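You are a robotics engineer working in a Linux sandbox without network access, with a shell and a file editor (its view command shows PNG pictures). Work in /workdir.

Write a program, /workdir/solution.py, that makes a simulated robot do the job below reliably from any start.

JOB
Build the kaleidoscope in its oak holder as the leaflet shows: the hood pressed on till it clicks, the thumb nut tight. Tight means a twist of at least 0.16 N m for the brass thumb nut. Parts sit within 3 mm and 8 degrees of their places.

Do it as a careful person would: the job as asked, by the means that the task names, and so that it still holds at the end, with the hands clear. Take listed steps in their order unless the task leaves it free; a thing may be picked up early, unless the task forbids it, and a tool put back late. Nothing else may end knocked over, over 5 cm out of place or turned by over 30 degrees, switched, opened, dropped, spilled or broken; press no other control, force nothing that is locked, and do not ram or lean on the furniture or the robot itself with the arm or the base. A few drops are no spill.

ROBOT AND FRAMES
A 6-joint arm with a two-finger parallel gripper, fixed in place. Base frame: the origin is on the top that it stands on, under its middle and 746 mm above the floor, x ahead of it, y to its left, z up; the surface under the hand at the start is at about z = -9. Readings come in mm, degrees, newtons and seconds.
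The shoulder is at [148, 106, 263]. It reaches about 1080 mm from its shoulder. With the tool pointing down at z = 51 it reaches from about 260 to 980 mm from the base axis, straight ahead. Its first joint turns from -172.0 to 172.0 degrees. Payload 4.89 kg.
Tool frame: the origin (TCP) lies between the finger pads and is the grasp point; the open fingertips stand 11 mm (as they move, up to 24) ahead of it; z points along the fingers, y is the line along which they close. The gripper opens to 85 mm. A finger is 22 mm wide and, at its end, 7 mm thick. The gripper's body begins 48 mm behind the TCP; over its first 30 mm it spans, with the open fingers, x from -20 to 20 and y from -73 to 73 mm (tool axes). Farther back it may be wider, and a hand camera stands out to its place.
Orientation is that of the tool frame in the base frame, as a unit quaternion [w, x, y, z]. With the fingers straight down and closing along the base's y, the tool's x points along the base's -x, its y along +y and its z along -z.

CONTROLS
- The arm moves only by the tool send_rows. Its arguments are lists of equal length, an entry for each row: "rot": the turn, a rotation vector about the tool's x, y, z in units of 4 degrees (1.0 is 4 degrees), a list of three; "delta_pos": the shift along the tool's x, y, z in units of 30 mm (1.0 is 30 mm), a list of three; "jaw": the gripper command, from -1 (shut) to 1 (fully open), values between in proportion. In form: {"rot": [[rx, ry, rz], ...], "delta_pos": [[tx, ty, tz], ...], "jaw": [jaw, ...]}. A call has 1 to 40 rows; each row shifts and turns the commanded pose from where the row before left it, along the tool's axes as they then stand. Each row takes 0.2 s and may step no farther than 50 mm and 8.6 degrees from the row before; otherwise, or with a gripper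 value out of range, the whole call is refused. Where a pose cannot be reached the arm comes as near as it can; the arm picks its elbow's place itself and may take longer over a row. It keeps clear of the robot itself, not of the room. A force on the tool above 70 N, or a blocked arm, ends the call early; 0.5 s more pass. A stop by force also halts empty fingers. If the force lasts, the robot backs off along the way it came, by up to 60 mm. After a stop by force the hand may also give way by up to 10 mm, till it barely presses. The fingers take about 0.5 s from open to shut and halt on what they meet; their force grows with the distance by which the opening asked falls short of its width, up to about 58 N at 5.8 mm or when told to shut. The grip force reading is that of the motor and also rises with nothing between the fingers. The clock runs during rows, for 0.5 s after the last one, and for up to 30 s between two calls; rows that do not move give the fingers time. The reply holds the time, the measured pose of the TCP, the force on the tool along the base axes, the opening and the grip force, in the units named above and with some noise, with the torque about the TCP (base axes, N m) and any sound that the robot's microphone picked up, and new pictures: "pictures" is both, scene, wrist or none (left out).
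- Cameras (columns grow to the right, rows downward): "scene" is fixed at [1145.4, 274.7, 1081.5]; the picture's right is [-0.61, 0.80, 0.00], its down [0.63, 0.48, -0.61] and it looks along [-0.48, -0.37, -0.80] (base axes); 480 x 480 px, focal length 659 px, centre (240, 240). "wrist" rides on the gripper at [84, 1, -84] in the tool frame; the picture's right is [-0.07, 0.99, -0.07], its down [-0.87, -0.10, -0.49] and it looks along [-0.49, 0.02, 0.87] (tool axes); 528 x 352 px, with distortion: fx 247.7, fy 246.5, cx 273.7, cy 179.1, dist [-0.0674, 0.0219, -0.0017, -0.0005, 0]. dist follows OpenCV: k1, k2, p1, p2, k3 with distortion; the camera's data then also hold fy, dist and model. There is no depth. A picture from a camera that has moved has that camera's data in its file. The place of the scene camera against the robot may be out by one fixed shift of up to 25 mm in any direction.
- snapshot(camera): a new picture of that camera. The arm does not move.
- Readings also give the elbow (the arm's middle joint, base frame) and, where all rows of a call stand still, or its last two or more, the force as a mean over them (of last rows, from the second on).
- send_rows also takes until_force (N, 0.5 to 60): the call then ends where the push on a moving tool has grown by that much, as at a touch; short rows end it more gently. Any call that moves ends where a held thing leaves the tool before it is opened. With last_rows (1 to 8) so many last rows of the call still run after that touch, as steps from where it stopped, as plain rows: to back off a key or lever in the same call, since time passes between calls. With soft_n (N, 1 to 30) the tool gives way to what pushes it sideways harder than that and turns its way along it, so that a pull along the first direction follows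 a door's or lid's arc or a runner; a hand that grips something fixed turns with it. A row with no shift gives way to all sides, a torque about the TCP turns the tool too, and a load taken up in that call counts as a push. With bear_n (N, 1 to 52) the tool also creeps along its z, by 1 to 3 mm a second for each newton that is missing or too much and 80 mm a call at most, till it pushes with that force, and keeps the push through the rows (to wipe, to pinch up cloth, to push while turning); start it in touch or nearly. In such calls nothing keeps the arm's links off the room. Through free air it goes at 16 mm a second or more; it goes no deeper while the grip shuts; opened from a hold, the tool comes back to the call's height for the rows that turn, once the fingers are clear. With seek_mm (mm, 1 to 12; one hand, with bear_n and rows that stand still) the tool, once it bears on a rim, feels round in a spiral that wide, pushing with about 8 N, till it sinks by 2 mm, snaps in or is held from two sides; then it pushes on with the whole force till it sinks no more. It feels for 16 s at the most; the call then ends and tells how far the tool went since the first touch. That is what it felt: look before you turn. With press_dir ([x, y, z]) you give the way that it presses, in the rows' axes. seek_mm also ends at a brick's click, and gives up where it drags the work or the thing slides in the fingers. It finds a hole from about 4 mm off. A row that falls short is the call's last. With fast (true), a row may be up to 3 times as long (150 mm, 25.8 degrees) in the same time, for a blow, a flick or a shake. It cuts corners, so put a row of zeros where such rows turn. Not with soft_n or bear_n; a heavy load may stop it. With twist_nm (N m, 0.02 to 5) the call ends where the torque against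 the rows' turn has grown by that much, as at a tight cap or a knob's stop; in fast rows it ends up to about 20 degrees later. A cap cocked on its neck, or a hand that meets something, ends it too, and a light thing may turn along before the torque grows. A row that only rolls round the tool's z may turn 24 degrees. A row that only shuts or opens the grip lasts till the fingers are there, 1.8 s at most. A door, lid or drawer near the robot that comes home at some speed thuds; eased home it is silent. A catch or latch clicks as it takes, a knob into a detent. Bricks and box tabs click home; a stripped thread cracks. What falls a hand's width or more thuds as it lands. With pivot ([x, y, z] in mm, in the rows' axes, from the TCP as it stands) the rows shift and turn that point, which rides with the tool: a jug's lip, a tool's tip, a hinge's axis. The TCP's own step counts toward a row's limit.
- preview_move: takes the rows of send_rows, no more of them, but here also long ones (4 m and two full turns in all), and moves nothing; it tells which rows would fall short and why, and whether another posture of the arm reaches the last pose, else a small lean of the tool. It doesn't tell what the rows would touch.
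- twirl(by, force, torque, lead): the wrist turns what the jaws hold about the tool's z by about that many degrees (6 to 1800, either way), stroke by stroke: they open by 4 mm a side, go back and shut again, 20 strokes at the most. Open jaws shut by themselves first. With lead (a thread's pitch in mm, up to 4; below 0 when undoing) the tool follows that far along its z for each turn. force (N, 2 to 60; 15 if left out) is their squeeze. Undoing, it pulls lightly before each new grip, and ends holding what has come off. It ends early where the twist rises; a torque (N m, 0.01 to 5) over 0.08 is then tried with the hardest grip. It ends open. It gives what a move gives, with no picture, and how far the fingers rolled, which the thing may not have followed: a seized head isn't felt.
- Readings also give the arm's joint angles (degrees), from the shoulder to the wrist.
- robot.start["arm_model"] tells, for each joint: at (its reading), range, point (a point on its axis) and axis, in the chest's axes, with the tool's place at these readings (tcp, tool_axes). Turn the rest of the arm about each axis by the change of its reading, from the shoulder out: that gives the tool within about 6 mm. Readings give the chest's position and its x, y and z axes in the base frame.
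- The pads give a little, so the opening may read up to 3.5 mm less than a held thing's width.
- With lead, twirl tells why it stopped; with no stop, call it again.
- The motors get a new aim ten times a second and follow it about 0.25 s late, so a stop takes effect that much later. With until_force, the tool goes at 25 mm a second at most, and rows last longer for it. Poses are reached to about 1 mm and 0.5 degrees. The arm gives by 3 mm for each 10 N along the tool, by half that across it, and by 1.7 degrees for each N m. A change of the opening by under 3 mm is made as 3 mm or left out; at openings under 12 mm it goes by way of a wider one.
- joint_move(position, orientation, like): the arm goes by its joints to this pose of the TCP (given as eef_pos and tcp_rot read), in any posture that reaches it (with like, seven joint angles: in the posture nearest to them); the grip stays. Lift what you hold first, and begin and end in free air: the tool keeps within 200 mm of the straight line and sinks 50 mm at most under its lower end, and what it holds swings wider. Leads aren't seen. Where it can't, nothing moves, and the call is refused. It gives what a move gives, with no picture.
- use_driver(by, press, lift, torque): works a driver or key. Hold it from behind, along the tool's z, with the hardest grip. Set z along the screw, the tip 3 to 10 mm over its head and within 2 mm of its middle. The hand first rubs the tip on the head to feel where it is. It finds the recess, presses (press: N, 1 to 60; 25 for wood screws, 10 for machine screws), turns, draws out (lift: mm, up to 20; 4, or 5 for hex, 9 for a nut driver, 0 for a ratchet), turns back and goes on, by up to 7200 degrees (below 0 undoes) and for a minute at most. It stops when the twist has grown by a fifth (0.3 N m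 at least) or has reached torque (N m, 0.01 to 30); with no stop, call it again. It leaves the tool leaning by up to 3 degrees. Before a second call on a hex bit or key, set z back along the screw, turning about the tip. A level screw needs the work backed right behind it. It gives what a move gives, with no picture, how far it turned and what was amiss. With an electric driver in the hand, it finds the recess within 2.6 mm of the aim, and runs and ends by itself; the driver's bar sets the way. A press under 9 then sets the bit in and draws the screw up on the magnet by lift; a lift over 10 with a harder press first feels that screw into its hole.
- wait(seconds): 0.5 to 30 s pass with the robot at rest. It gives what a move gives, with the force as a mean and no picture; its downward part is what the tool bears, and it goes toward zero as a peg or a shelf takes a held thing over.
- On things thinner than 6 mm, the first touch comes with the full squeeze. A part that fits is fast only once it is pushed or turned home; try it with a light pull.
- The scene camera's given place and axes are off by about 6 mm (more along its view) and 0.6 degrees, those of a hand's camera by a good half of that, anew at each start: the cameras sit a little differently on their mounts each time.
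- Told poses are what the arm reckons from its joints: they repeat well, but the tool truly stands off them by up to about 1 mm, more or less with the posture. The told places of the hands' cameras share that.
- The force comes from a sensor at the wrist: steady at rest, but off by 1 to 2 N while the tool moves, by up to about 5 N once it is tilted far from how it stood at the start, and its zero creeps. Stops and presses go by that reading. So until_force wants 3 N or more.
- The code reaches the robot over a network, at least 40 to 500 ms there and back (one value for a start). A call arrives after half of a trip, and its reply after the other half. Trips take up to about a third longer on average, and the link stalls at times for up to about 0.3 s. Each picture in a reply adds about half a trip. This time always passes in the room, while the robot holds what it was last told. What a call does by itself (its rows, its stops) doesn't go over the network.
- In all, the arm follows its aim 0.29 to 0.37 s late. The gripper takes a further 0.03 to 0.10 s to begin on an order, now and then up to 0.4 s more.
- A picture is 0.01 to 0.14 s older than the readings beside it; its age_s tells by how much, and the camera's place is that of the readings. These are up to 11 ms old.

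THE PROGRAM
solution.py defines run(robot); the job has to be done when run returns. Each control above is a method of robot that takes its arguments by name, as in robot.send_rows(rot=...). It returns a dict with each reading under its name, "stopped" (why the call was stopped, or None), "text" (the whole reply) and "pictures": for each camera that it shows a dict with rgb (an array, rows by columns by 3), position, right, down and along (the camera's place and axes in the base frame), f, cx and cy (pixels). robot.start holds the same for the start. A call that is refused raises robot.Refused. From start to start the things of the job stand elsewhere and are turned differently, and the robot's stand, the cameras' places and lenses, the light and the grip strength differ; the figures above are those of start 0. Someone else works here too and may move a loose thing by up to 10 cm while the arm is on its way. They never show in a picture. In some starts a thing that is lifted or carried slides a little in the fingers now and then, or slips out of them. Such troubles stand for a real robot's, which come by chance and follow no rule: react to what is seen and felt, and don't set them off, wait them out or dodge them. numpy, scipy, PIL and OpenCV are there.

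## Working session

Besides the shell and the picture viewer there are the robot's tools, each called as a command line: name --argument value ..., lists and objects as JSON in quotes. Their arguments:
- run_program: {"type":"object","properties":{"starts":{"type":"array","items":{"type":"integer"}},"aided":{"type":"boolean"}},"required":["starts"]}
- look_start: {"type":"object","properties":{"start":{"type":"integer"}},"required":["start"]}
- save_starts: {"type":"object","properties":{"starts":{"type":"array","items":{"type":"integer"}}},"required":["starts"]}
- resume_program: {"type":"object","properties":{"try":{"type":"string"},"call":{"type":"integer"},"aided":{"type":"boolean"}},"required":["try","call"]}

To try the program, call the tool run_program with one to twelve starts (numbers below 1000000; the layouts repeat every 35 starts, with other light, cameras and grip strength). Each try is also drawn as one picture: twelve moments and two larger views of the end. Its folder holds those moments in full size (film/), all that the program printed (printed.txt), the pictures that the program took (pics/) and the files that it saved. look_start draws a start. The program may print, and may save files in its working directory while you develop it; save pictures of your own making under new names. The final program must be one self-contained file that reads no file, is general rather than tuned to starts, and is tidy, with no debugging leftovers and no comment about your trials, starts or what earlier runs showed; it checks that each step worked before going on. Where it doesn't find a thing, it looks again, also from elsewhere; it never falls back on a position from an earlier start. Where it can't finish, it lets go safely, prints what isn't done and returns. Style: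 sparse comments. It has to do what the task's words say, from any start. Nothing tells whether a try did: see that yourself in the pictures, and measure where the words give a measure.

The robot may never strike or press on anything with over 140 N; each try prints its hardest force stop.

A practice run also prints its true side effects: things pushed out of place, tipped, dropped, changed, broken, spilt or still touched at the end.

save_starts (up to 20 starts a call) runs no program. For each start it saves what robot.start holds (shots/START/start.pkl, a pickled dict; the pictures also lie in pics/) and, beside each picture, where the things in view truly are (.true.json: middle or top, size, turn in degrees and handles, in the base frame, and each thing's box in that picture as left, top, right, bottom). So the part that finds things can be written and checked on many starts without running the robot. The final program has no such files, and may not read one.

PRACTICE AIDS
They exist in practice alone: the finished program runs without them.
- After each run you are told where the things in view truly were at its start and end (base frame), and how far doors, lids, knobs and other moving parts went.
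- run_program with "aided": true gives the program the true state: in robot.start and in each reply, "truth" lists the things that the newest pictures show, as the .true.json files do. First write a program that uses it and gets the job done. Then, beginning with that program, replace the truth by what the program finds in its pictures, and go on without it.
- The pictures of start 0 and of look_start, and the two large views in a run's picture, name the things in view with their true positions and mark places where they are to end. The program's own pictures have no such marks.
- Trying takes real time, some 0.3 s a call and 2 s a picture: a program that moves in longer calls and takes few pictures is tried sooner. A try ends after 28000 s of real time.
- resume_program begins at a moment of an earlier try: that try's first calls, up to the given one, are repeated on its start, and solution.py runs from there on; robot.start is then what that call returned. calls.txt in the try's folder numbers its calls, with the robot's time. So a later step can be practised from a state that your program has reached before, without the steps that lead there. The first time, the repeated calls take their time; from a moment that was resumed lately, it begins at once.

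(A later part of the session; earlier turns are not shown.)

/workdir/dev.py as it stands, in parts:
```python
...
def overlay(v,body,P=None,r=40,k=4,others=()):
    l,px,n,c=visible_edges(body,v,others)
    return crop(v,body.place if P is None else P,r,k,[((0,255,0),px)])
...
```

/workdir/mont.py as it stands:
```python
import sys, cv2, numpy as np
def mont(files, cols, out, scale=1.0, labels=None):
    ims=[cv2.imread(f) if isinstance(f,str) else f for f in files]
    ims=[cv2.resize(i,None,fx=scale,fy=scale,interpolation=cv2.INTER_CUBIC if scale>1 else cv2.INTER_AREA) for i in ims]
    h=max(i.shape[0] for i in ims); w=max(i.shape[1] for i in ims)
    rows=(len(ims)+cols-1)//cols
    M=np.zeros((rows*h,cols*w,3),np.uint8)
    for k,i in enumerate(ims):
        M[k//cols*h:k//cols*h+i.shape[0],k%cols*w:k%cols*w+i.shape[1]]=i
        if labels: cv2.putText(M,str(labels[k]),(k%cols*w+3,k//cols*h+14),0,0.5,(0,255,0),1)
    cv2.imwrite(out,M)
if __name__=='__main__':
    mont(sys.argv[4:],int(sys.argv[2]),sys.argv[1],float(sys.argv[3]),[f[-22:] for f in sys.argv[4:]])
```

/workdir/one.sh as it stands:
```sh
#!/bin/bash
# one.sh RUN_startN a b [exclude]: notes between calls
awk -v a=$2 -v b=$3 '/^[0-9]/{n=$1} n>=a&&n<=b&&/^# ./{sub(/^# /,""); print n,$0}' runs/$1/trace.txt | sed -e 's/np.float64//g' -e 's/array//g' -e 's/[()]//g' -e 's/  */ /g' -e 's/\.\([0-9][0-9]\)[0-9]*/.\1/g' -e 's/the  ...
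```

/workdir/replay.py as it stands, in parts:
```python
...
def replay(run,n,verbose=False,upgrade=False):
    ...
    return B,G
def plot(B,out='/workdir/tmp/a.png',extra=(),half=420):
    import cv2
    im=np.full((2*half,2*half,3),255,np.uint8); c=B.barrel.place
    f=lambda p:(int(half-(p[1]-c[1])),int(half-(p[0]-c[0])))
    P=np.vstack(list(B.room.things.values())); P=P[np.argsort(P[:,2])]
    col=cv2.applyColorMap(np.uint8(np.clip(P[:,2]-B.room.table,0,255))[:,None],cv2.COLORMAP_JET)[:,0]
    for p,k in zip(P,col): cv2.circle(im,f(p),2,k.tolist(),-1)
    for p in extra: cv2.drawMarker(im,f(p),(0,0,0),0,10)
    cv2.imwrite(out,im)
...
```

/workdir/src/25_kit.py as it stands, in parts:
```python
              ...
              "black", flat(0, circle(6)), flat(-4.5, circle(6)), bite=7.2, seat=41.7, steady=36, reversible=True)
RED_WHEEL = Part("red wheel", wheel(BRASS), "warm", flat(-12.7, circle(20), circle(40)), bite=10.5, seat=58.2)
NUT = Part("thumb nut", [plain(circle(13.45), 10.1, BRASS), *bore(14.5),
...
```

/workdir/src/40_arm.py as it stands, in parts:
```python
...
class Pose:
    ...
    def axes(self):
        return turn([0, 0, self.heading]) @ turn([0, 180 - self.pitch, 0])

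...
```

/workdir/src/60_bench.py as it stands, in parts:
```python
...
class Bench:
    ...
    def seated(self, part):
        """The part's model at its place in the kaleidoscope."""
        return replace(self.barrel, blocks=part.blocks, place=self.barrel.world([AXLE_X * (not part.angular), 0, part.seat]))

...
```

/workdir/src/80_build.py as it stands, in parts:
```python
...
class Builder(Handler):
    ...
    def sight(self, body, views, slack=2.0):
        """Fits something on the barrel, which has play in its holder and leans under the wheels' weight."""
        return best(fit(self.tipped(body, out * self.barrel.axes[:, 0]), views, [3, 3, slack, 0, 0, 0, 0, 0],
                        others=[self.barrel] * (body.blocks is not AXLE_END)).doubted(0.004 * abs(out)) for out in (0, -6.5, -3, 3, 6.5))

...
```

run_program --starts '[214,216,217,218,219,237,240,1083,1386,244]'

```text
start 214: the program ran to its end; ended at 1085 s after 582 calls; force stops 0; side effects: none; picture: runs/044_start214/film.png
truly, at the start (base frame, mm): mirror prism middle [620.0, -92.0, 66.0], turned -156.0 degrees; long brass sleeve middle [517.0, -119.0, 8.0], turned 180.0 degrees; blue glass wheel middle [477.0, -373.0, -1.0], turned 21.0 degrees; black spacer middle [728.0, -184.0, -5.0], turned -38.0 degrees; red glass wheel middle [367.0, -106.0, -1.0], turned 117.0 degrees; brass end hood middle [828.0, -371.0, 2.0], turned 66.0 degrees; brass thumb nut middle [731.0, -294.0, -2.0], turned 106.0 degrees; kaleidoscope barrel middle [583.0, -244.0, 113.0], turned -174.0 degrees; grinder coolant bottle middle [364.0, -293.0, 65.0], turned 51.0 degrees
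truly, at the end (base frame, mm): blue glass wheel middle [586.0, -278.0, 173.0], turned 13.0 degrees; red glass wheel middle [586.0, -279.0, 201.0], turned 77.0 degrees; brass end hood middle [590.0, -249.0, 150.0], turned 67.0 degrees; brass thumb nut middle [731.0, -294.0, -2.0], turned 106.0 degrees; kaleidoscope barrel middle [583.0, -247.0, 113.0], turned -174.0 degrees; grinder coolant bottle middle [364.0, -293.0, 65.0], turned 51.0 degrees; kaleidoscope leaflet middle [646.0, -584.0, 135.0], turned -174.0 degrees
With the hood: the hood is not there.
With the red wheel: the red wheel is not there.
Stopped: the red wheel was not found. Not done: red wheel, thumb nut

start 216: the program ran to its end; ended at 1248 s after 591 calls; force stops 0; side effects: none; picture: runs/044_start216/film.png
truly, at the start (base frame, mm): mirror prism middle [826.0, 10.0, 77.0], turned 64.0 degrees; long brass sleeve middle [688.0, 347.0, 17.0], turned 70.0 degrees; blue glass wheel middle [596.0, -104.0, 9.0], turned 95.0 degrees; black spacer middle [623.0, 127.0, 5.0], turned -5.0 degrees; red glass wheel middle [498.0, 55.0, 9.0], turned 95.0 degrees; brass end hood middle [862.0, 213.0, 12.0], turned 78.0 degrees; brass thumb nut middle [936.0, 274.0, 8.0], turned 47.0 degrees; kaleidoscope barrel middle [730.0, 146.0, 124.0], turned -142.0 degrees
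truly, at the end (base frame, mm): blue glass wheel middle [749.0, 122.0, 185.0], turned 43.0 degrees; red glass wheel middle [749.0, 122.0, 213.0], turned 58.0 degrees; brass end hood middle [737.0, 149.0, 162.0], turned 98.0 degrees; brass thumb nut middle [749.0, 122.0, 231.0], turned -60.0 degrees; kaleidoscope barrel middle [731.0, 146.0, 124.0], turned -141.0 degrees; kaleidoscope leaflet middle [923.0, -100.0, 153.0], turned -140.0 degrees
The kaleidoscope is built.

start 217: the program ran to its end; ended at 1060 s after 514 calls; force stops 0; side effects: none; picture: runs/044_start217/film.png
truly, at the start (base frame, mm): mirror prism middle [921.0, -281.0, 61.0], turned -134.0 degrees; long brass sleeve middle [925.0, -107.0, 9.0], turned -119.0 degrees; blue glass wheel middle [552.0, -83.0, 2.0], turned 23.0 degrees; black spacer middle [769.0, -285.0, -1.0], turned -10.0 degrees; red glass wheel middle [524.0, -389.0, 2.0], turned 42.0 degrees; brass end hood middle [714.0, -101.0, 5.0], turned 15.0 degrees; brass thumb nut middle [957.0, -202.0, 1.0], turned -34.0 degrees; pink glass lozenge middle [356.0, -407.0, 5.0], turned -147.0 degrees; purple glass petal middle [340.0, -299.0, 5.0], turned 153.0 degrees; pink glass lozenge middle [255.0, -290.0, 5.0], turned -175.0 degrees; kaleidoscope leaflet middle [555.0, -569.0, 139.0], turned -175.0 degrees; yellow glass petal middle [202.0, -399.0, 5.0], turned 166.0 degrees
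truly, at the end (base frame, mm): blue glass wheel middle [665.0, -270.0, 155.0], turned -32.0 degrees; red glass wheel middle [665.0, -271.0, 179.0], turned 19.0 degrees; brass end hood middle [656.0, -243.0, 135.0], turned -55.0 degrees; brass thumb nut middle [665.0, -271.0, 195.0], turned 69.0 degrees; kaleidoscope barrel middle [662.0, -239.0, 102.0], turned -175.0 degrees; kaleidoscope leaflet middle [555.0, -569.0, 139.0], turned -175.0 degrees; pink glass lozenge middle [356.0, -407.0, 5.0], turned -147.0 degrees; purple glass petal middle [340.0, -299.0, 5.0], turned 153.0 degrees
With the hood: the hood is not there.
The kaleidoscope is built.

start 218: the program ran to its end; ended at 1354 s after 539 calls; force stops 0; side effects: none; picture: runs/044_start218/film.png
truly, at the start (base frame, mm): mirror prism middle [771.0, -436.0, 70.0], turned 178.0 degrees; long brass sleeve middle [648.0, -192.0, 15.0], turned -60.0 degrees; blue glass wheel middle [493.0, -98.0, 7.0], turned -106.0 degrees; black spacer middle [878.0, -274.0, 4.0], turned 141.0 degrees; red glass wheel middle [412.0, -401.0, 7.0], turned -166.0 degrees; brass end hood middle [695.0, -442.0, 10.0], turned -90.0 degrees; brass thumb nut middle [717.0, -269.0, 6.0], turned -174.0 degrees; rose window leaflet middle [21.0, -586.0, 144.0], turned 178.0 degrees; pink glass lozenge middle [322.0, -464.0, 9.0], turned -148.0 degrees; yellow glass petal middle [176.0, -393.0, 10.0], turned 134.0 degrees
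truly, at the end (base frame, mm): blue glass wheel middle [640.0, -341.0, 170.0], turned -166.0 degrees; red glass wheel middle [640.0, -342.0, 196.0], turned 162.0 degrees; brass end hood middle [642.0, -301.0, 150.0], turned 179.0 degrees; brass thumb nut middle [641.0, -342.0, 213.0], turned -77.0 degrees; kaleidoscope barrel middle [641.0, -309.0, 114.0], turned 178.0 degrees; kaleidoscope leaflet middle [643.0, -609.0, 144.0], turned 179.0 degrees; pink glass lozenge middle [322.0, -464.0, 9.0], turned -148.0 degrees
The kaleidoscope is built.

start 219: the program ran to its end; ended at 1148 s after 544 calls; force stops 0; side effects: none; picture: runs/044_start219/film.png
truly, at the start (base frame, mm): mirror prism middle [628.0, -241.0, 55.0], turned -62.0 degrees; long brass sleeve middle [566.0, -205.0, 9.0], turned -55.0 degrees; blue glass wheel middle [508.0, -147.0, 2.0], turned 47.0 degrees; black spacer middle [772.0, -437.0, -1.0], turned 59.0 degrees; red glass wheel middle [519.0, -409.0, 2.0], turned -93.0 degrees; brass end hood middle [841.0, -170.0, 5.0], turned 158.0 degrees; brass thumb nut middle [818.0, -416.0, 1.0], turned -163.0 degrees
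truly, at the end (base frame, mm): blue glass wheel middle [680.0, -375.0, 140.0], turned -22.0 degrees; red glass wheel middle [680.0, -374.0, 162.0], turned -171.0 degrees; brass end hood middle [688.0, -352.0, 122.0], turned 54.0 degrees; brass thumb nut middle [680.0, -375.0, 176.0], turned 37.0 degrees; kaleidoscope barrel middle [683.0, -350.0, 92.0], turned 175.0 degrees; kaleidoscope leaflet middle [652.0, -635.0, 120.0], turned 174.0 degrees; pink glass lozenge middle [422.0, -410.0, 5.0], turned 125.0 degrees; purple glass petal middle [416.0, -311.0, 4.0], turned -147.0 degrees
With the sleeve: the sleeve is not there.
With the red wheel: stopped in row 3: the held thing left the tool; the commanded pose is now the measured one.
The kaleidoscope is built.

start 237: the program ran to its end; ended at 2323 s after 986 calls; force stops 0; side effects: none; picture: runs/044_start237/film.png
truly, at the start (base frame, mm): mirror prism middle [564.0, -213.0, 59.0], turned -21.0 degrees; long brass sleeve middle [257.0, -180.0, 11.0], turned -55.0 degrees; blue glass wheel middle [104.0, -291.0, 4.0], turned 74.0 degrees; black spacer middle [400.0, -290.0, 0.0], turned 111.0 degrees; red glass wheel middle [245.0, -351.0, 4.0], turned -59.0 degrees; brass end hood middle [294.0, -55.0, 6.0], turned 52.0 degrees; brass thumb nut middle [494.0, -415.0, 3.0], turned -11.0 degrees; kaleidoscope barrel middle [304.0, -246.0, 97.0], turned -179.0 degrees; kaleidoscope leaflet middle [325.0, -544.0, 132.0], turned -179.0 degrees
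truly, at the end (base frame, mm): blue glass wheel middle [305.0, -278.0, 146.0], turned 24.0 degrees; red glass wheel middle [305.0, -280.0, 169.0], turned -144.0 degrees; brass end hood middle [310.0, -252.0, 128.0], turned 61.0 degrees; brass thumb nut middle [305.0, -280.0, 184.0], turned -92.0 degrees; kaleidoscope barrel middle [304.0, -249.0, 97.0], turned -179.0 degrees; kaleidoscope leaflet middle [325.0, -544.0, 132.0], turned -179.0 degrees; purple glass petal middle [7.0, -290.0, 6.0], turned 166.0 degrees; pink glass lozenge middle [3.0, -374.0, 6.0], turned 155.0 degrees; orange glass petal middle [18.0, -219.0, 6.0], turned -117.0 degrees
While letting go of the hood: stopped in row 4: the held thing left the tool; the commanded pose is now the measured one.
While letting go of the hood: stopped in row 7: the held thing left the tool; the commanded pose is now the measured one.
With the hood: it is not clear how the hood lies.
While letting go of the spacer: stopped in row 22: the held thing left the tool; the commanded pose is now the measured one.
The kaleidoscope is built.

start 240: the program ran to its end; ended at 873 s after 550 calls; force stops 0; side effects: none; picture: runs/044_start240/film.png
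truly, at the start (base frame, mm): mirror prism middle [890.0, -246.0, 74.0], turned -43.0 degrees; long brass sleeve middle [598.0, -315.0, 15.0], turned 86.0 degrees; blue glass wheel middle [575.0, -450.0, 7.0], turned -46.0 degrees; black spacer middle [647.0, -242.0, 3.0], turned 153.0 degrees; red glass wheel middle [484.0, -228.0, 7.0], turned -27.0 degrees; brass end hood middle [919.0, -381.0, 10.0], turned -23.0 degrees; brass thumb nut middle [883.0, -157.0, 6.0], turned -163.0 degrees
truly, at the end (base frame, mm): mirror prism middle [924.0, -341.0, 7.0], turned 26.0 degrees; long brass sleeve middle [598.0, -315.0, 15.0], turned 86.0 degrees; blue glass wheel middle [575.0, -450.0, 7.0], turned -46.0 degrees; black spacer middle [647.0, -242.0, 3.0], turned 153.0 degrees; red glass wheel middle [484.0, -228.0, 7.0], turned -27.0 degrees; brass end hood middle [925.0, -525.0, 10.0], turned 27.0 degrees; brass thumb nut middle [883.0, -157.0, 6.0], turned -163.0 degrees; kaleidoscope barrel middle [722.0, -319.0, 121.0], turned 179.0 degrees
With the mirror prism: stopped in row 6: the held thing left the tool; the commanded pose is now the measured one.
With the mirror prism: there is no room for the hand.
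With the mirror prism: there is no room for the hand.
With the mirror prism: there is no room for the hand.
With the mirror prism: there is no room for the hand.
With the mirror prism: there is no room for the hand.
With the mirror prism: there is no room for the hand.
With the mirror prism: there is no room for the hand.
With the mirror prism: there is no room for the hand.
With the mirror prism: there is no room for the hand.
With the mirror prism: there is no room for the hand.
With the mirror prism: there is no room for the hand.
With the mirror prism: there is no room for the hand.
With the mirror prism: there is no room for the hand.
With the mirror prism: there is no room for the hand.
With the mirror prism: there is no room for the hand.
With the mirror prism: there is no room for the hand.
With the mirror prism: there is no room for the hand.
With the mirror prism: there is no room for the hand.
With the mirror prism: there is no room for the hand.
Stopped: the mirror prism could not be fitted. Not done: mirror prism, hood, sleeve, blue wheel, spacer, red wheel, thumb nut

start 1083: the program ran to its end; ended at 1142 s after 485 calls; force stops 0; side effects: none; picture: runs/044_start1083/film.png
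truly, at the start (base frame, mm): mirror prism middle [-12.0, 594.0, 66.0], turned -42.0 degrees; long brass sleeve middle [288.0, 474.0, 13.0], turned -67.0 degrees; blue glass wheel middle [305.0, 717.0, 5.0], turned -34.0 degrees; black spacer middle [8.0, 506.0, 2.0], turned 178.0 degrees; red glass wheel middle [372.0, 520.0, 5.0], turned 92.0 degrees; brass end hood middle [154.0, 411.0, 8.0], turned -1.0 degrees; brass thumb nut middle [7.0, 358.0, 4.0], turned -3.0 degrees
truly, at the end (base frame, mm): blue glass wheel middle [129.0, 569.0, 163.0], turned 41.0 degrees; red glass wheel middle [128.0, 569.0, 189.0], turned -177.0 degrees; brass end hood middle [156.0, 541.0, 142.0], turned 44.0 degrees; brass thumb nut middle [129.0, 569.0, 205.0], turned 2.0 degrees; kaleidoscope barrel middle [149.0, 548.0, 108.0], turned 44.0 degrees; kaleidoscope leaflet middle [-43.0, 769.0, 131.0], turned 43.0 degrees
The kaleidoscope is built.

start 1386: the program ran to its end; ended at 1334 s after 691 calls; force stops 0; side effects: none; picture: runs/044_start1386/film.png
truly, at the start (base frame, mm): mirror prism middle [236.0, -844.0, 59.0], turned 105.0 degrees; long brass sleeve middle [328.0, -901.0, 13.0], turned -32.0 degrees; blue glass wheel middle [209.0, -510.0, 7.0], turned -135.0 degrees; black spacer middle [467.0, -804.0, 3.0], turned 60.0 degrees; red glass wheel middle [364.0, -598.0, 7.0], turned -77.0 degrees; brass end hood middle [134.0, -686.0, 9.0], turned -119.0 degrees; brass thumb nut middle [204.0, -776.0, 6.0], turned -56.0 degrees
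truly, at the end (base frame, mm): blue glass wheel middle [208.0, -697.0, 143.0], turned -138.0 degrees; red glass wheel middle [208.0, -697.0, 165.0], turned -139.0 degrees; brass end hood middle [223.0, -676.0, 125.0], turned -107.0 degrees; brass thumb nut middle [208.0, -697.0, 178.0], turned -120.0 degrees; kaleidoscope barrel middle [228.0, -679.0, 95.0], turned 133.0 degrees; kaleidoscope leaflet middle [-8.0, -826.0, 118.0], turned 130.0 degrees; pink glass lozenge middle [-71.0, -559.0, 9.0], turned 79.0 degrees; purple glass petal middle [39.0, -468.0, 9.0], turned 164.0 degrees
With the blue wheel: stopped in row 3: the held thing left the tool; the commanded pose is now the measured one.
With the blue wheel: stopped in row 4: the held thing left the tool; the commanded pose is now the measured one.
The kaleidoscope is built.

start 244: the program ran to its end; ended at 1124 s after 525 calls; force stops 0; side effects: none; picture: runs/044_start244/film.png
truly, at the start (base frame, mm): mirror prism middle [838.0, 334.0, 62.0], turned -129.0 degrees; long brass sleeve middle [581.0, 362.0, 13.0], turned -14.0 degrees; blue glass wheel middle [653.0, 77.0, 6.0], turned -21.0 degrees; black spacer middle [911.0, 426.0, 3.0], turned 92.0 degrees; red glass wheel middle [487.0, 239.0, 6.0], turned -126.0 degrees; brass end hood middle [792.0, 149.0, 8.0], turned 152.0 degrees; brass thumb nut middle [851.0, 197.0, 5.0], turned -10.0 degrees; grinder coolant bottle middle [361.0, 175.0, 67.0], turned -20.0 degrees; teal glass lozenge middle [416.0, 85.0, 9.0], turned -116.0 degrees; pink glass lozenge middle [466.0, 8.0, 9.0], turned -159.0 degrees; orange glass petal middle [481.0, 121.0, 8.0], turned -97.0 degrees; purple glass petal middle [538.0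, 70.0, 8.0], turned -155.0 degrees; yellow glass petal middle [523.0, -65.0, 8.0], turned -113.0 degrees; pink glass lozenge middle [619.0, -25.0, 9.0], turned -171.0 degrees; rose frame middle [352.0, -122.0, 9.0], turned -82.0 degrees
truly, at the end (base frame, mm): blue glass wheel middle [758.0, 246.0, 151.0], turned -71.0 degrees; red glass wheel middle [758.0, 246.0, 175.0], turned -161.0 degrees; brass end hood middle [746.0, 269.0, 132.0], turned 101.0 degrees; brass thumb nut middle [758.0, 246.0, 189.0], turned -42.0 degrees; kaleidoscope barrel middle [740.0, 266.0, 101.0], turned -139.0 degrees; kaleidoscope leaflet middle [992.0, 105.0, 134.0], turned -142.0 degrees; pink glass lozenge middle [619.0, -25.0, 9.0], turned -171.0 degrees; purple glass petal middle [538.0, 70.0, 8.0], turned -155.0 degrees; orange glass petal middle [481.0, 121.0, 8.0], turned -97.0 degrees
The kaleidoscope is built.
```

```bash
cd /workdir; ./one.sh 044_start214 400 600 'doubt|route|weight' | awk '/===== red/{f=1} f' | cut -c1-105 | head -40; echo; ./one.sh 044_start240 74 135 'doubt|route|weight' | cut -c1-105
```

```text
407 ===== red wheel
420 spot red wheel [ 366.71, -106.75, -0.94], 0.86, [0., 0., 1.]
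420 pose 1.0 [ 367., -107., 19.], -45, 0, None, 0.0
427 close 2 [ 0.45 -0.51 0.44] [0. 0. 1.] 0 0.72
427 pose 1.25 [ 367., -107., 19.], -45, 0, None, 0.0
434 last [ 0.59 -0.2 0. ] 0.74 [ 0.55 -0.04 -0.28]
436 in hand [ 0.12 -0.35 -0.77] -0.0 0.84
442 lean [-0.09 -0.13] 69 [-0.49 -0.38] 0.7
445 in hand [-0.08 0.08 -0.29] -0.07 0.89
450 sunk red wheel -1.5 [ 0. -0.37]
460 in place red wheel [ 0.92 -8.57 -1.87] 0.44
466 in place red wheel [ 1. -8.32 -1.46] 0.41
466 ===== red wheel
479 spot red wheel [ 586.19, -279.74, 202.4 ], 0.55, [0., 0., 1.]
479 pose 1.0 [ 586., -280., 222.], -45, 0, None, 0.0
486 close 2 [ 0.16 0.99 -0.39] [0. 0. 1.] 0 0.28
486 TROUBLE the red wheel is not there [ 586.2 -279.3 254.1]
494 in place red wheel [ 0.82 -8.66 -1.73] 0.44
500 in place red wheel [ 0.94 -8.4 -1.59] 0.4
500 ===== red wheel
513 spot red wheel [ 586.28, -279.67, 202.46], 0.36, [0., 0., 1.]
543 spot red wheel [ 586.22, -279.6 , 202.61], 0.28, [0., 0., 1.]
581 spot red wheel [ 586.26, -279.6 , 202.48], 0.27, [0., 0., 1.]

74 last [ 0.15 -0.1 0. ] 0.96 [ 0.23 -0.1 -0.1 ]
76 in hand [-0.02 -0.49 0.35] 0.01 0.96
79 TROUBLE stopped in row 6: the held thing left the tool [ 854. -186.7 242. ]
81 ===== mirror prism
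94 spot mirror prism [ 927.43, -338.32, 8.52], 0.95, [-0.43, 0.9 , 0. ]
106 spot mirror prism [ 927.75, -338.14, 7.9 ], 0.96, [-0.43, 0.9 , 0. ]
106 pose -inf None
116 spot hood [ 920.98, -518.72, 9.43], 0.91, [0., 0., 1.]
116 pose -inf None
116 TROUBLE there is no room for the hand [ 906.7 -213.2 304.6]
117 ===== mirror prism
130 spot mirror prism [ 928.87, -340.44, 7.95], 0.97, [ 0.43, -0.9 , 0. ]
130 pose -inf None
```

```bash
cd /workdir && cat src/20_shape.py | sed -n '/^def visible_edges/,$p'; sed -n '/^def wheel/,/^ORDER/p;/^BLUE_WHEEL/,+1p' src/25_kit.py | head -14; grep -n "^def " dev.py; sed -n '/^def overlay/,/^def crop/p' dev.py
```

```text
def visible_edges(body, view, others=()):
    rows = np.vstack([b.edges(body.local(view.place)) for b in body.blocks])
    points = body.world(rows[:, :3])
    pixels = view.project(points)
    slant = np.sum(np.cross(rows[:, 3:6], rows[:, 6:9]) * unit(body.local(view.place) - rows[:, :3]), 1)
    keep = view.sees(pixels) & (np.abs(slant) > 0.28)
    for solid in (body, *others):
        keep &= ~solid.hides(points, view.place)
    rows, pixels = rows[keep], pixels[keep]
    along, out = (view.project(body.world(rows[:, :3] + 0.1 * rows[:, k:k + 3])) - pixels for k in (3, 6))
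    normals = unit(along[:, ::-1] * [1, -1] + 1e-12)
    normals *= np.sign(np.sum(normals * out, 1, keepdims=True))
    return rows[:, :3], pixels, normals, rows[:, 9:]


def edge_strength(view, pixels, normals, cues):
    step = sample(view.image, pixels + 0.75 * normals) - sample(view.image, pixels - 0.75 * normals)
    return np.where(cues.any(-1), np.sum(step * cues, -1), np.linalg.norm(step, axis=-1)) * view.sees(pixels)


def find_edges(view, pixels, normals, cues, reach):
    """Offset along each normal to the picture's edge, and that edge's strength."""
    offsets = np.arange(-reach, reach + 0.1, 0.25)
    strength = edge_strength(view, pixels[:, None] + offsets[:, None] * normals[:, None],
                             normals[:, None], cues[:, None])
    strength = ndimage.gaussian_filter1d(strength, 1.5, axis=1)
    before, here, after = strength[:, :-2], strength[:, 1:-1], strength[:, 2:]
    peaks = np.where((here > before) & (here >= after), np.maximum(here, 0), 0)
    best = np.arange(len(pixels)), np.argmax(np.sqrt(peaks) * np.exp(-0.7 * (offsets[1:-1] / reach) ** 2), 1)
    bend = np.minimum(before[best] - 2 * here[best] + after[best], -1e-6)
    return offsets[1:-1][best[1]] + 0.25 * np.clip((before[best] - after[best]) / (2 * bend), -1, 1), peaks[best]


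def fit(body, views, spread, reaches=(6, 4, 2.5, 2), others=()):
    """Moves the body, within the given spread per freedom, till its edges lie on the pictures'."""
    spread = np.asarray(spread, float)
    freedoms = np.diag(spread)[spread > 0] if spread.ndim == 1 else spread
    x = np.zeros(len(freedoms))
    for reach in reaches:
        sightings = []
        for view in views:
            local, pixels, normals, cues = visible_edges(body.changed(x @ freedoms), view, others)
            if len(local):
                offset, strength = find_edges(view, pixels, normals, cues, reach)
                sightings.append((view, local, pixels + offset[:, None] * normals, normals,
                                  np.clip((strength - 3) / 9, 0, 1)))
        if sum(len(s[1]) for s in sightings) < 12:
            return replace(body, match=0.0)
        trust = np.concatenate([s[4] for s in sightings])

        def misses(x):
            moved = body.changed(x @ freedoms)
            return np.concatenate([np.sum((view.project(moved.world(local)) - found) * normals, 1)
                                   for view, local, found, normals, _ in sightings])

        miss = misses(x)
        slope = np.column_stack([(misses(x + 1e-3 * e) - miss) / 1e-3 for e in np.eye(len(x))])
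        for width in np.geomspace(reach, 0.2 * reach, 8):
            weight = trust / (1 + (miss / width) ** 2)
            step = -np.linalg.solve(slope.T * weight @ slope + np.eye(len(x)), slope.T @ (weight * miss) + x)
            x, miss = x + step, miss + slope @ step
    return replace(body.changed(x @ freedoms), match=float(np.mean(trust * np.exp(-(miss / 1.2) ** 2))))
def wheel(cue):
    return [Block(circle(9.87), -12.7, 0, BRASS, creases=True), *bore(16.5),
            Block(circle(47.1), -12.7, -12.7, cue), Block(circle(50), -16.5, -12.8)]


@dataclass(eq=False)
class Part:
    name: str
    blocks: list  # the first is the one to grip
    tint: str
    patch: np.ndarray  # points that show the tint when it stands
    flank: np.ndarray = None  # and when it lies on its side
    bite: float = 0.0  # how far down from the top the pads reach
    seat: float = 0.0  # height of its top over the barrel's rim when it is in place
6:def load4(s): return pickle.load(open(f'/workdir/runs/004_start{s}/log.pkl','rb'))
7:def quat(q): return Rotation.from_quat([*q[1:],q[0]]).as_matrix()
8:def crop(v,P,r=30,k=5,pts=None):
17:def overlay(v,body,P=None,r=40,k=4,others=()):
20:def shapefit(make,q,body,views,free,reaches=(4,3,2,2)):
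39:def views4(s):
49:def runviews(run,ncal=9):
59:def note(*a): pass
60:def shots(run,*ns):
63:def drops():
def overlay(v,body,P=None,r=40,k=4,others=()):
    l,px,n,c=visible_edges(body,v,others)
    return crop(v,body.place if P is None else P,r,k,[((0,255,0),px)])
def shapefit(make,q,body,views,free,reaches=(4,3,2,2)):
    """dev: fit shape params q together with pose"""
    q=np.array(q,float); F=np.diag(free)[np.array(free)>0]; x=np.zeros(len(F))
    for reach in reaches:
        A=[];R=[];W=[]
        b=replace(body,blocks=make(q)).changed(x@F)
        var=[replace(b,blocks=make(q+1e-5*e)) for e in np.eye(len(q))]+[b.changed(1e-5*f) for f in F]
        for v in views:
            l,px,n,c=visible_edges(b,v)
            if not len(l): continue
            o,s=find_edges(v,px,n,c,reach)
            al=lambda bb: np.vstack([k.edges(b.local(v.place)) for k in bb.blocks])[:,:3]
            a0=al(b); idx=cKDTree(a0).query(l)[1]
            A.append(np.column_stack([np.sum((v.project(bb.world(al(bb)[idx]))-px)*n,1)/1e-5 for bb in var])); R.append(-o); W.append(np.clip((s-3)/9,0,1))
        A=np.vstack(A);R=np.concatenate(R);W=np.concatenate(W); d=np.zeros(A.shape[1])
        for w in np.geomspace(reach,.2*reach,8):
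            ww=W/(1+((R+A@d)/w)**2); d=-np.linalg.solve(A.T*ww@A+.05*np.eye(len(d)),A.T@(ww*R))
        q=q+d[:len(q)]; x=x+d[len(q):]
    return q,replace(body,blocks=make(q)).changed(x@F),np.mean(W*np.exp(-((R+A@d)/1.2)**2))
def views4(s):
    st,log,T=load4(s)
    m=Mount(); V=[View(r['pictures']['wrist'],m) for r in log]
    if 'mask_hand' in globals():
        for v,r in zip(V,log): mask_hand(v,np.array(r['eef_pos']),quat(r['tcp_rot']),r['opening'],6)
    P=calibrate(V,m)
    if 'mask_hand' in globals():
        for v,r in zip(V,log): mask_hand(v,np.array(r['eef_pos']),quat(r['tcp_rot']),r['opening'],1)
    sc=T['blue glass wheel']['size'][0]/100; h=T['kaleidoscope barrel']['size'][2]/205
    return V,T,np.array([sc,sc,h]),P
def runviews(run,ncal=9):
    L=pickle.load(open(f'/workdir/runs/{run}/log.pkl','rb')); m=Mount(); V={}
    for i,(n,kw,r) in enumerate(L):
        if 'eef_pos' in r: last=r
        if i and 'wrist' in (r.get('pictures') or {}):
            v=View(r['pictures']['wrist'],m); v.hand=(np.array(last['eef_pos']),quat(last['tcp_rot']),last['opening']); mask_hand(v,*v.hand,7); V[i]=v
    calibrate(list(V.values())[:ncal],m)
    for v in V.values(): mask_hand(v,*v.hand,.5)
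    return L,V
NAMES={'mirror prism':'mirror prism','hood':'brass end hood','sleeve':'long brass sleeve','blue wheel':'blue glass wheel','spacer':'black spacer','red wheel':'red glass wheel','thumb nut':'brass thumb nut'}
def note(*a): pass
def shots(run,*ns):
    L=pickle.load(open(f'/workdir/runs/{run}/log.pkl','rb'))
    return [list(L[n][2]['pictures'].values())[0]['rgb'][:,:,::-1].copy() for n in ns]
def drops():
    out=[]
    for s in (6,7,8,11):
        for name,t,vs,scale,table in pickle.load(open(f'/workdir/runs/010_start{s}/drops.pkl','rb')):
            V=[]
            for d in vs:
                v=View.__new__(View); v.__dict__.update(d); v.mount=Mount(d['mount']); V.append(v)
            out.append((s,[p for p in ORDER if p.name==name][0],t,V,scale,table))
    return out
```

```bash
cd /workdir && cat > t14.py <<'P'
from replay import *
import dev,cv2
B,G=replay('044_start214',466)
V=B.overview; part=G['RED_WHEEL']; seated=B.seated(part)
body=B.sight(seated,V); print(body.place,seated.place,body.match,B.barrel.scale,B.barrel.axes[:,2],len(V))
for name,sp in (('tilt',[3,3,2,4,4,0,0,0]),('scale',[3,3,2,0,0,0,2,0]),('all',[3,3,4,4,4,0,2,4])):
    b=G['fit'](body,V,sp); print(name,b.place,b.axes[:,2],b.scale,round(b.match,2))
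cv2.imwrite('tmp/a.png',np.hstack([dev.overlay(v,body,r=100,k=2) for v in V[:3]]))
P
time python3 t14.py; grep -E '^# (in place|lean|fine)' runs/044_start214/trace.txt | cut -c1-70 | head -14
```

```text
[ 586.38 -279.73  208.76] [ 585.38 -271.41  210.21] 0.40558136819595547 [1.02 1.02 1.09] [-0.  0.  1.] 6
tilt [ 586.34 -280.04  208.92] [ 0.   -0.05  1.  ] [1.02 1.02 1.09] 0.47
scale [ 586.26 -279.52  209.57] [ 0.   -0.02  1.  ] [1.01 1.01 1.09] 0.45
all [ 586.28 -279.82  209.29] [ 0.   -0.04  1.  ] [1.01 1.01 1.06] 0.49
# fine [ 582.12 -241.5   147.82] [1.02 1.02 1.09] -84.25981069579838 0
# fine [ 582.13 -241.6   146.82] [1.02 1.02 1.09] -83.79825034610488 0
# in place mirror prism [ 0.97  0.02 -0.51] 0.95
# in place hood [-0.31  0.07  0.05] 0.81
# in place hood [-0.53 -0.72 -0.78] 0.79
# lean [-0.6  -0.27] 85 [ 0.01 -0.04] 0.85
# in place sleeve [-0.31  0.47 -0.31] 0.67
# lean [ 0.1  -0.17] 86 [ 0.13 -0.22] 0.87
# in place blue wheel [ 0.79  0.44 -0.55] 0.87
# lean [-0.07  0.23] 92 [-0.44 -0.46] 0.76
# in place spacer [ 0.35  0.73 -0.3 ] 0.63
# lean [-0.09 -0.13] 69 [-0.49 -0.38] 0.7
# in place red wheel [ 0.92 -8.57 -1.87] 0.44
# in place red wheel [ 1.   -8.32 -1.46] 0.41
real	0m59.415s
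user	1m4.441s
sys	0m1.189s
```

View /workdir/tmp/a.png

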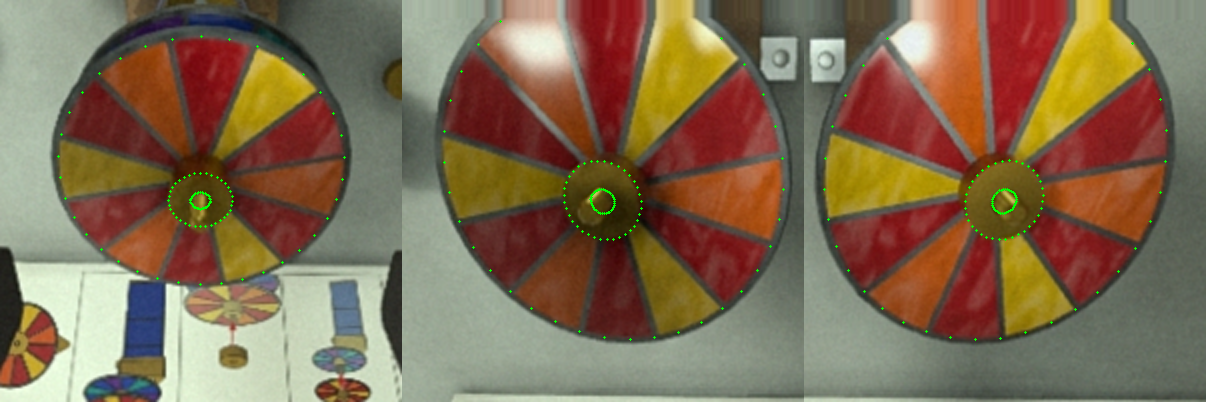

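```bash
cd /workdir; python3 - <<'P'
import glob,re,collections,numpy as np
D=collections.defaultdict(list)
for f in glob.glob('/workdir/runs/*/trace.txt'):
    r=f.split('/')[3]
    if r[:3] not in ('028','035','036','037','038','044'): continue
    part=None
    for l in open(f):
        if l.startswith('# ====='): part=l[8:].strip()
        m=re.match(r'# in place (.*) \[(.*)\] ([\d.-]+)',l)
        if m: D['on '+m[1]].append((float(m[3]),r[9:],round(float(m[2].split()[2]))))
        m=re.match(r'# (close|last) .*?([\d.]+)( \[.*\])?$',l.strip())
        if m and m[1]=='close': D['close '+part].append((float(l.split()[-1]),r[9:],''))
for k in sorted(D):
    v=sorted(D[k]); print(k,len(v),'med',np.median([x[0] for x in v]),' '.join(f'{a:.2f}@{b}'+(f'/{c}' if c!='' else '') for a,b,c in v[:9]))
P
sed -n 1,30p src/25_kit.py; sed -n '/^PRISM/,$p' src/25_kit.py; sed -n '/^class Block/,/^@dataclass/p' src/20_shape.py | head -50
```

```text
close blue wheel 45 med 0.92 0.03@165 0.14@128 0.76@214 0.81@169 0.84@156 0.85@107 0.85@125 0.85@155 0.86@107
close hood 64 med 0.86 0.00@158 0.01@152 0.01@217 0.08@214 0.59@173 0.65@1083 0.69@237 0.72@164 0.77@164
close mirror prism 74 med 0.95 0.75@107 0.81@107 0.81@107 0.82@107 0.84@107 0.85@108 0.85@157 0.86@155 0.88@107
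close red wheel 44 med 0.825 0.01@156 0.04@105 0.28@214 0.68@168 0.68@173 0.72@214 0.73@152 0.73@188 0.74@1083
close sleeve 52 med 0.86 0.10@219 0.74@1083 0.76@162 0.78@125 0.79@118 0.79@173 0.80@107 0.81@152 0.81@216
close spacer 49 med 0.86 0.08@180 0.71@168 0.72@154 0.74@214 0.77@150 0.77@157 0.77@237 0.79@162 0.80@105
close thumb nut 57 med 0.88 0.02@157 0.11@162 0.21@107 0.34@131 0.81@200 0.83@131 0.83@162 0.84@165 0.84@168
on blue wheel 40 med 0.905 0.24@165/35 0.28@165/35 0.80@237/-1 0.82@125/0 0.83@155/-1 0.83@217/-1 0.84@168/0 0.85@164/0 0.86@218/0
on hood 76 med 0.83 0.71@168/0 0.75@1386/-1 0.75@1386/0 0.76@108/1 0.76@108/1 0.76@188/-1 0.77@154/-1 0.77@168/1 0.77@188/2
on mirror prism 38 med 0.93 0.73@168/0 0.79@154/-1 0.87@173/0 0.88@162/1 0.88@171/0 0.89@107/-1 0.89@237/0 0.90@188/0 0.90@200/0
on red wheel 41 med 0.72 0.40@214/-2 0.41@214/-1 0.44@214/-2 0.44@214/-2 0.51@171/-1 0.54@171/0 0.58@200/-1 0.59@168/-1 0.60@157/0
on sleeve 38 med 0.82 0.63@237/0 0.65@200/0 0.67@131/0 0.67@168/0 0.67@173/0 0.67@214/0 0.68@218/0 0.69@1386/0 0.69@171/0
on spacer 38 med 0.705 0.52@164/0 0.56@164/0 0.61@171/1 0.62@151/1 0.63@214/0 0.63@237/1 0.64@1386/1 0.64@200/0 0.65@173/0
on thumb nut 139 med 0.69 0.59@118/4 0.60@125/-1 0.60@164/0 0.60@164/1 0.61@164/5 0.61@216/3 0.62@131/3 0.62@131/5 0.63@164/2
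# ---------------------------------------------------------------- the kit's proportions
# Each model has its origin in the middle of its top face. Width and height are measured on the barrel.

RIM_HEIGHT, AXLE_X, AXLE_TOP, AXLE_FOOT = 144.2, 30.4, 71.0, -16.0
BARREL = [Block(triangle(15.6), -90, -22, side=BLUE),
          Block(triangle(15.6), -22, 0, top=BLUE),
          Block(triangle(13.1), 0, 0, top=ANY),
          Block(triangle(18.6, 2.5), -19, -12),
          Block(rectangle(17, 38, 7.5), -20, AXLE_FOOT, top=BRASS),
          Block(circle(2.72, AXLE_X), AXLE_FOOT, AXLE_TOP - 1.5, top=ANY, side=ANY)]
AXLE_END = [Block(circle(2.72), -11, -1.5, top=ANY, side=ANY)]
HOLDER = [Block(rectangle(-56, 41, 48), -RIM_HEIGHT, -134), Block(rectangle(-12, 12, 70), -RIM_HEIGHT, -135),
          Block(triangle(24, 8), -134, -90)]


def bore(height):
    return [Block(circle(3.03), 0, 0, top=DARK), Block(circle(3.03), -height, -height, bottom=DARK)]


def plain(outline, height, cue, hollow=False):
    return Block(outline, -height, 0, cue, cue, cue, creases=True, hollow=hollow)


def wheel(cue):
    return [Block(circle(9.87), -12.7, 0, BRASS, creases=True), *bore(16.5),
            Block(circle(47.1), -12.7, -12.7, cue), Block(circle(50), -16.5, -12.8)]


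@dataclass(eq=False)
class Part:
PRISM = Part("mirror prism",
             [Block(triangle(11.55), -140.1, 0), Block(triangle(9.22), 0, 0, top=DARK),
              Block(triangle(11.78), -36.9, -21.7, DARK, DARK, DARK, solid=False),
              Block(triangle(11.78), -120.7, -105.8, DARK, DARK, DARK, solid=False)],
             "black", flat(0, circle(6)), flat(-29.3, triangle(9, 6)),
             bite=13.0, seat=10.2, short=6.0, reversible=True, angular=True)
HOOD = Part("hood",
            [plain(triangle(19.08, 4.9), 21.6, BRASS, hollow=True), Block(triangle(16.9, 3), -21.6, -21.6, bottom=ANY),
             Block(triangle(10.9, 2), 0, 0, top=PALE), Block(triangle(10.9, 2), -3, -3, bottom=PALE)],
            "brass", flat(0, triangle(15, 4), triangle(15, 18)), flat(-11, triangle(15, 4)),
            bite=14.0, seat=13.8, short=6.3, steady=36, angular=True)
SLEEVE = Part("sleeve", [plain(circle(7.65), 31.7, SHADED_BRASS), *bore(31.7)],
              "brass", flat(0, circle(5.4)), np.vstack([flat(z, circle(4)) for z in (-4, -28)]),
              bite=9.0, seat=16.0, short=11.0, steady=10, reversible=True)
BLUE_WHEEL = Part("blue wheel", wheel(BLUE), "cool", flat(-12.7, circle(20), circle(40)), bite=10.5, seat=32.5)
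SPACER = Part("spacer", [plain(circle(8.74), 9.1, DARK), *bore(9.1)],
              "black", flat(0, circle(6)), flat(-4.5, circle(6)), bite=7.2, seat=41.7, steady=36, reversible=True)
RED_WHEEL = Part("red wheel", wheel(BRASS), "warm", flat(-12.7, circle(20), circle(40)), bite=10.5, seat=58.2)
NUT = Part("thumb nut", [plain(circle(13.45), 10.1, BRASS), *bore(14.5),
                         Block(circle(6.8), -14.5, -10.1, side=ANY, bottom=ANY, creases=True)],
           "brass", flat(0, circle(6), circle(11)), flat(-5, circle(10)), bite=9.5, seat=73.4, short=9.8, steady=10)
ORDER = PRISM, HOOD, SLEEVE, BLUE_WHEEL, SPACER, RED_WHEEL, NUT
class Block:
    """An upright convex solid (or a flat mark) and the look of its top, side and bottom edges."""

    def __init__(self, outline, z0, z1, top=None, side=None, bottom=None, solid=True, creases=False, hollow=False):
        self.outline, self.z0, self.z1, self.side = outline, z0, z1, side
        self.solid, self.creases, self.hollow = solid and z1 > z0, creases, hollow
        steps = np.roll(outline, -1, 0) - outline
        self.normals = unit(steps[:, ::-1] * [1, -1])
        self.offsets = np.sum(self.normals * outline, 1)
        rows = []
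        for z, cue, way in ((z1, top, 1), (z0, bottom, -1)):
            for corner, step, normal in zip(outline, steps, self.normals) if cue else ():
                length = np.linalg.norm(step)
                if len(outline) > 8:
                    rows.append([*corner, z, *unit(corner - outline.mean(0))[::-1] * [-1, 1], 0, way, *cue])
                elif length > 5:
                    rows += [[*corner + step * t / length, z, *step / length, 0, way, *cue]
                             for t in np.linspace(2.5, length - 2.5, int(length / 2.5))]
        self.rims = np.array(rows, float).reshape(-1, 10)

    def edges(self, eye):
        """Rows of point, tangent, outward direction and cue, for an eye at this place."""
        point, tangent, way, cue = np.split(self.rims, [3, 6, 7], 1)
        out = np.cross(tangent, UP)
        facing = np.sum(out * (eye - point), 1, keepdims=True) > 0
        lidded = (way * (eye[2] - point[:, 2:]) > 0) & (self.solid or self.z0 == self.z1)
        crease = facing & lidded & self.solid
        shown = (facing | lidded) & (self.creases | ~crease)
        out = np.where(self.solid & ~crease, unit(out + way * UP), np.where(lidded, out, way * UP))
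        rows = [np.hstack([point, tangent, out, cue * ~crease])[shown[:, 0]]]
        lit = self.normals @ eye[:2] > self.offsets
        for i in np.flatnonzero(lit != np.roll(lit, 1)) if self.side else ():
            corner = self.outline[i]
            across = unit(np.cross([*corner - eye[:2], 0], UP))
            across *= np.sign(across[:2] @ (corner - self.outline.mean(0)))
            rows.append([[*corner, z, *UP, *across, *self.side]
                         for z in np.linspace(self.z0 + 1.5, self.z1 - 1.5, int((self.z1 - self.z0) / 2.5) + 1)])
        return np.vstack(rows)

    def hides(self, points, eye, slack=0.15):
        normals = np.vstack([np.column_stack([self.normals, np.zeros(len(self.normals))]), UP, -UP])
        room = np.r_[self.offsets, self.z1, -self.z0] - slack - points @ normals.T
        rate = (eye - points) @ normals.T + 1e-12
        enter = np.where(rate < 0, room / rate, 0).max(1)
        leave = np.where(rate > 0, room / rate, 1)
        through_bottom = self.hollow & (enter <= 0) & (leave.argmin(1) == len(normals) - 1)
        return (np.maximum(enter, 0) < np.minimum(leave.min(1), 1)) & ~through_bottom


@dataclass
```

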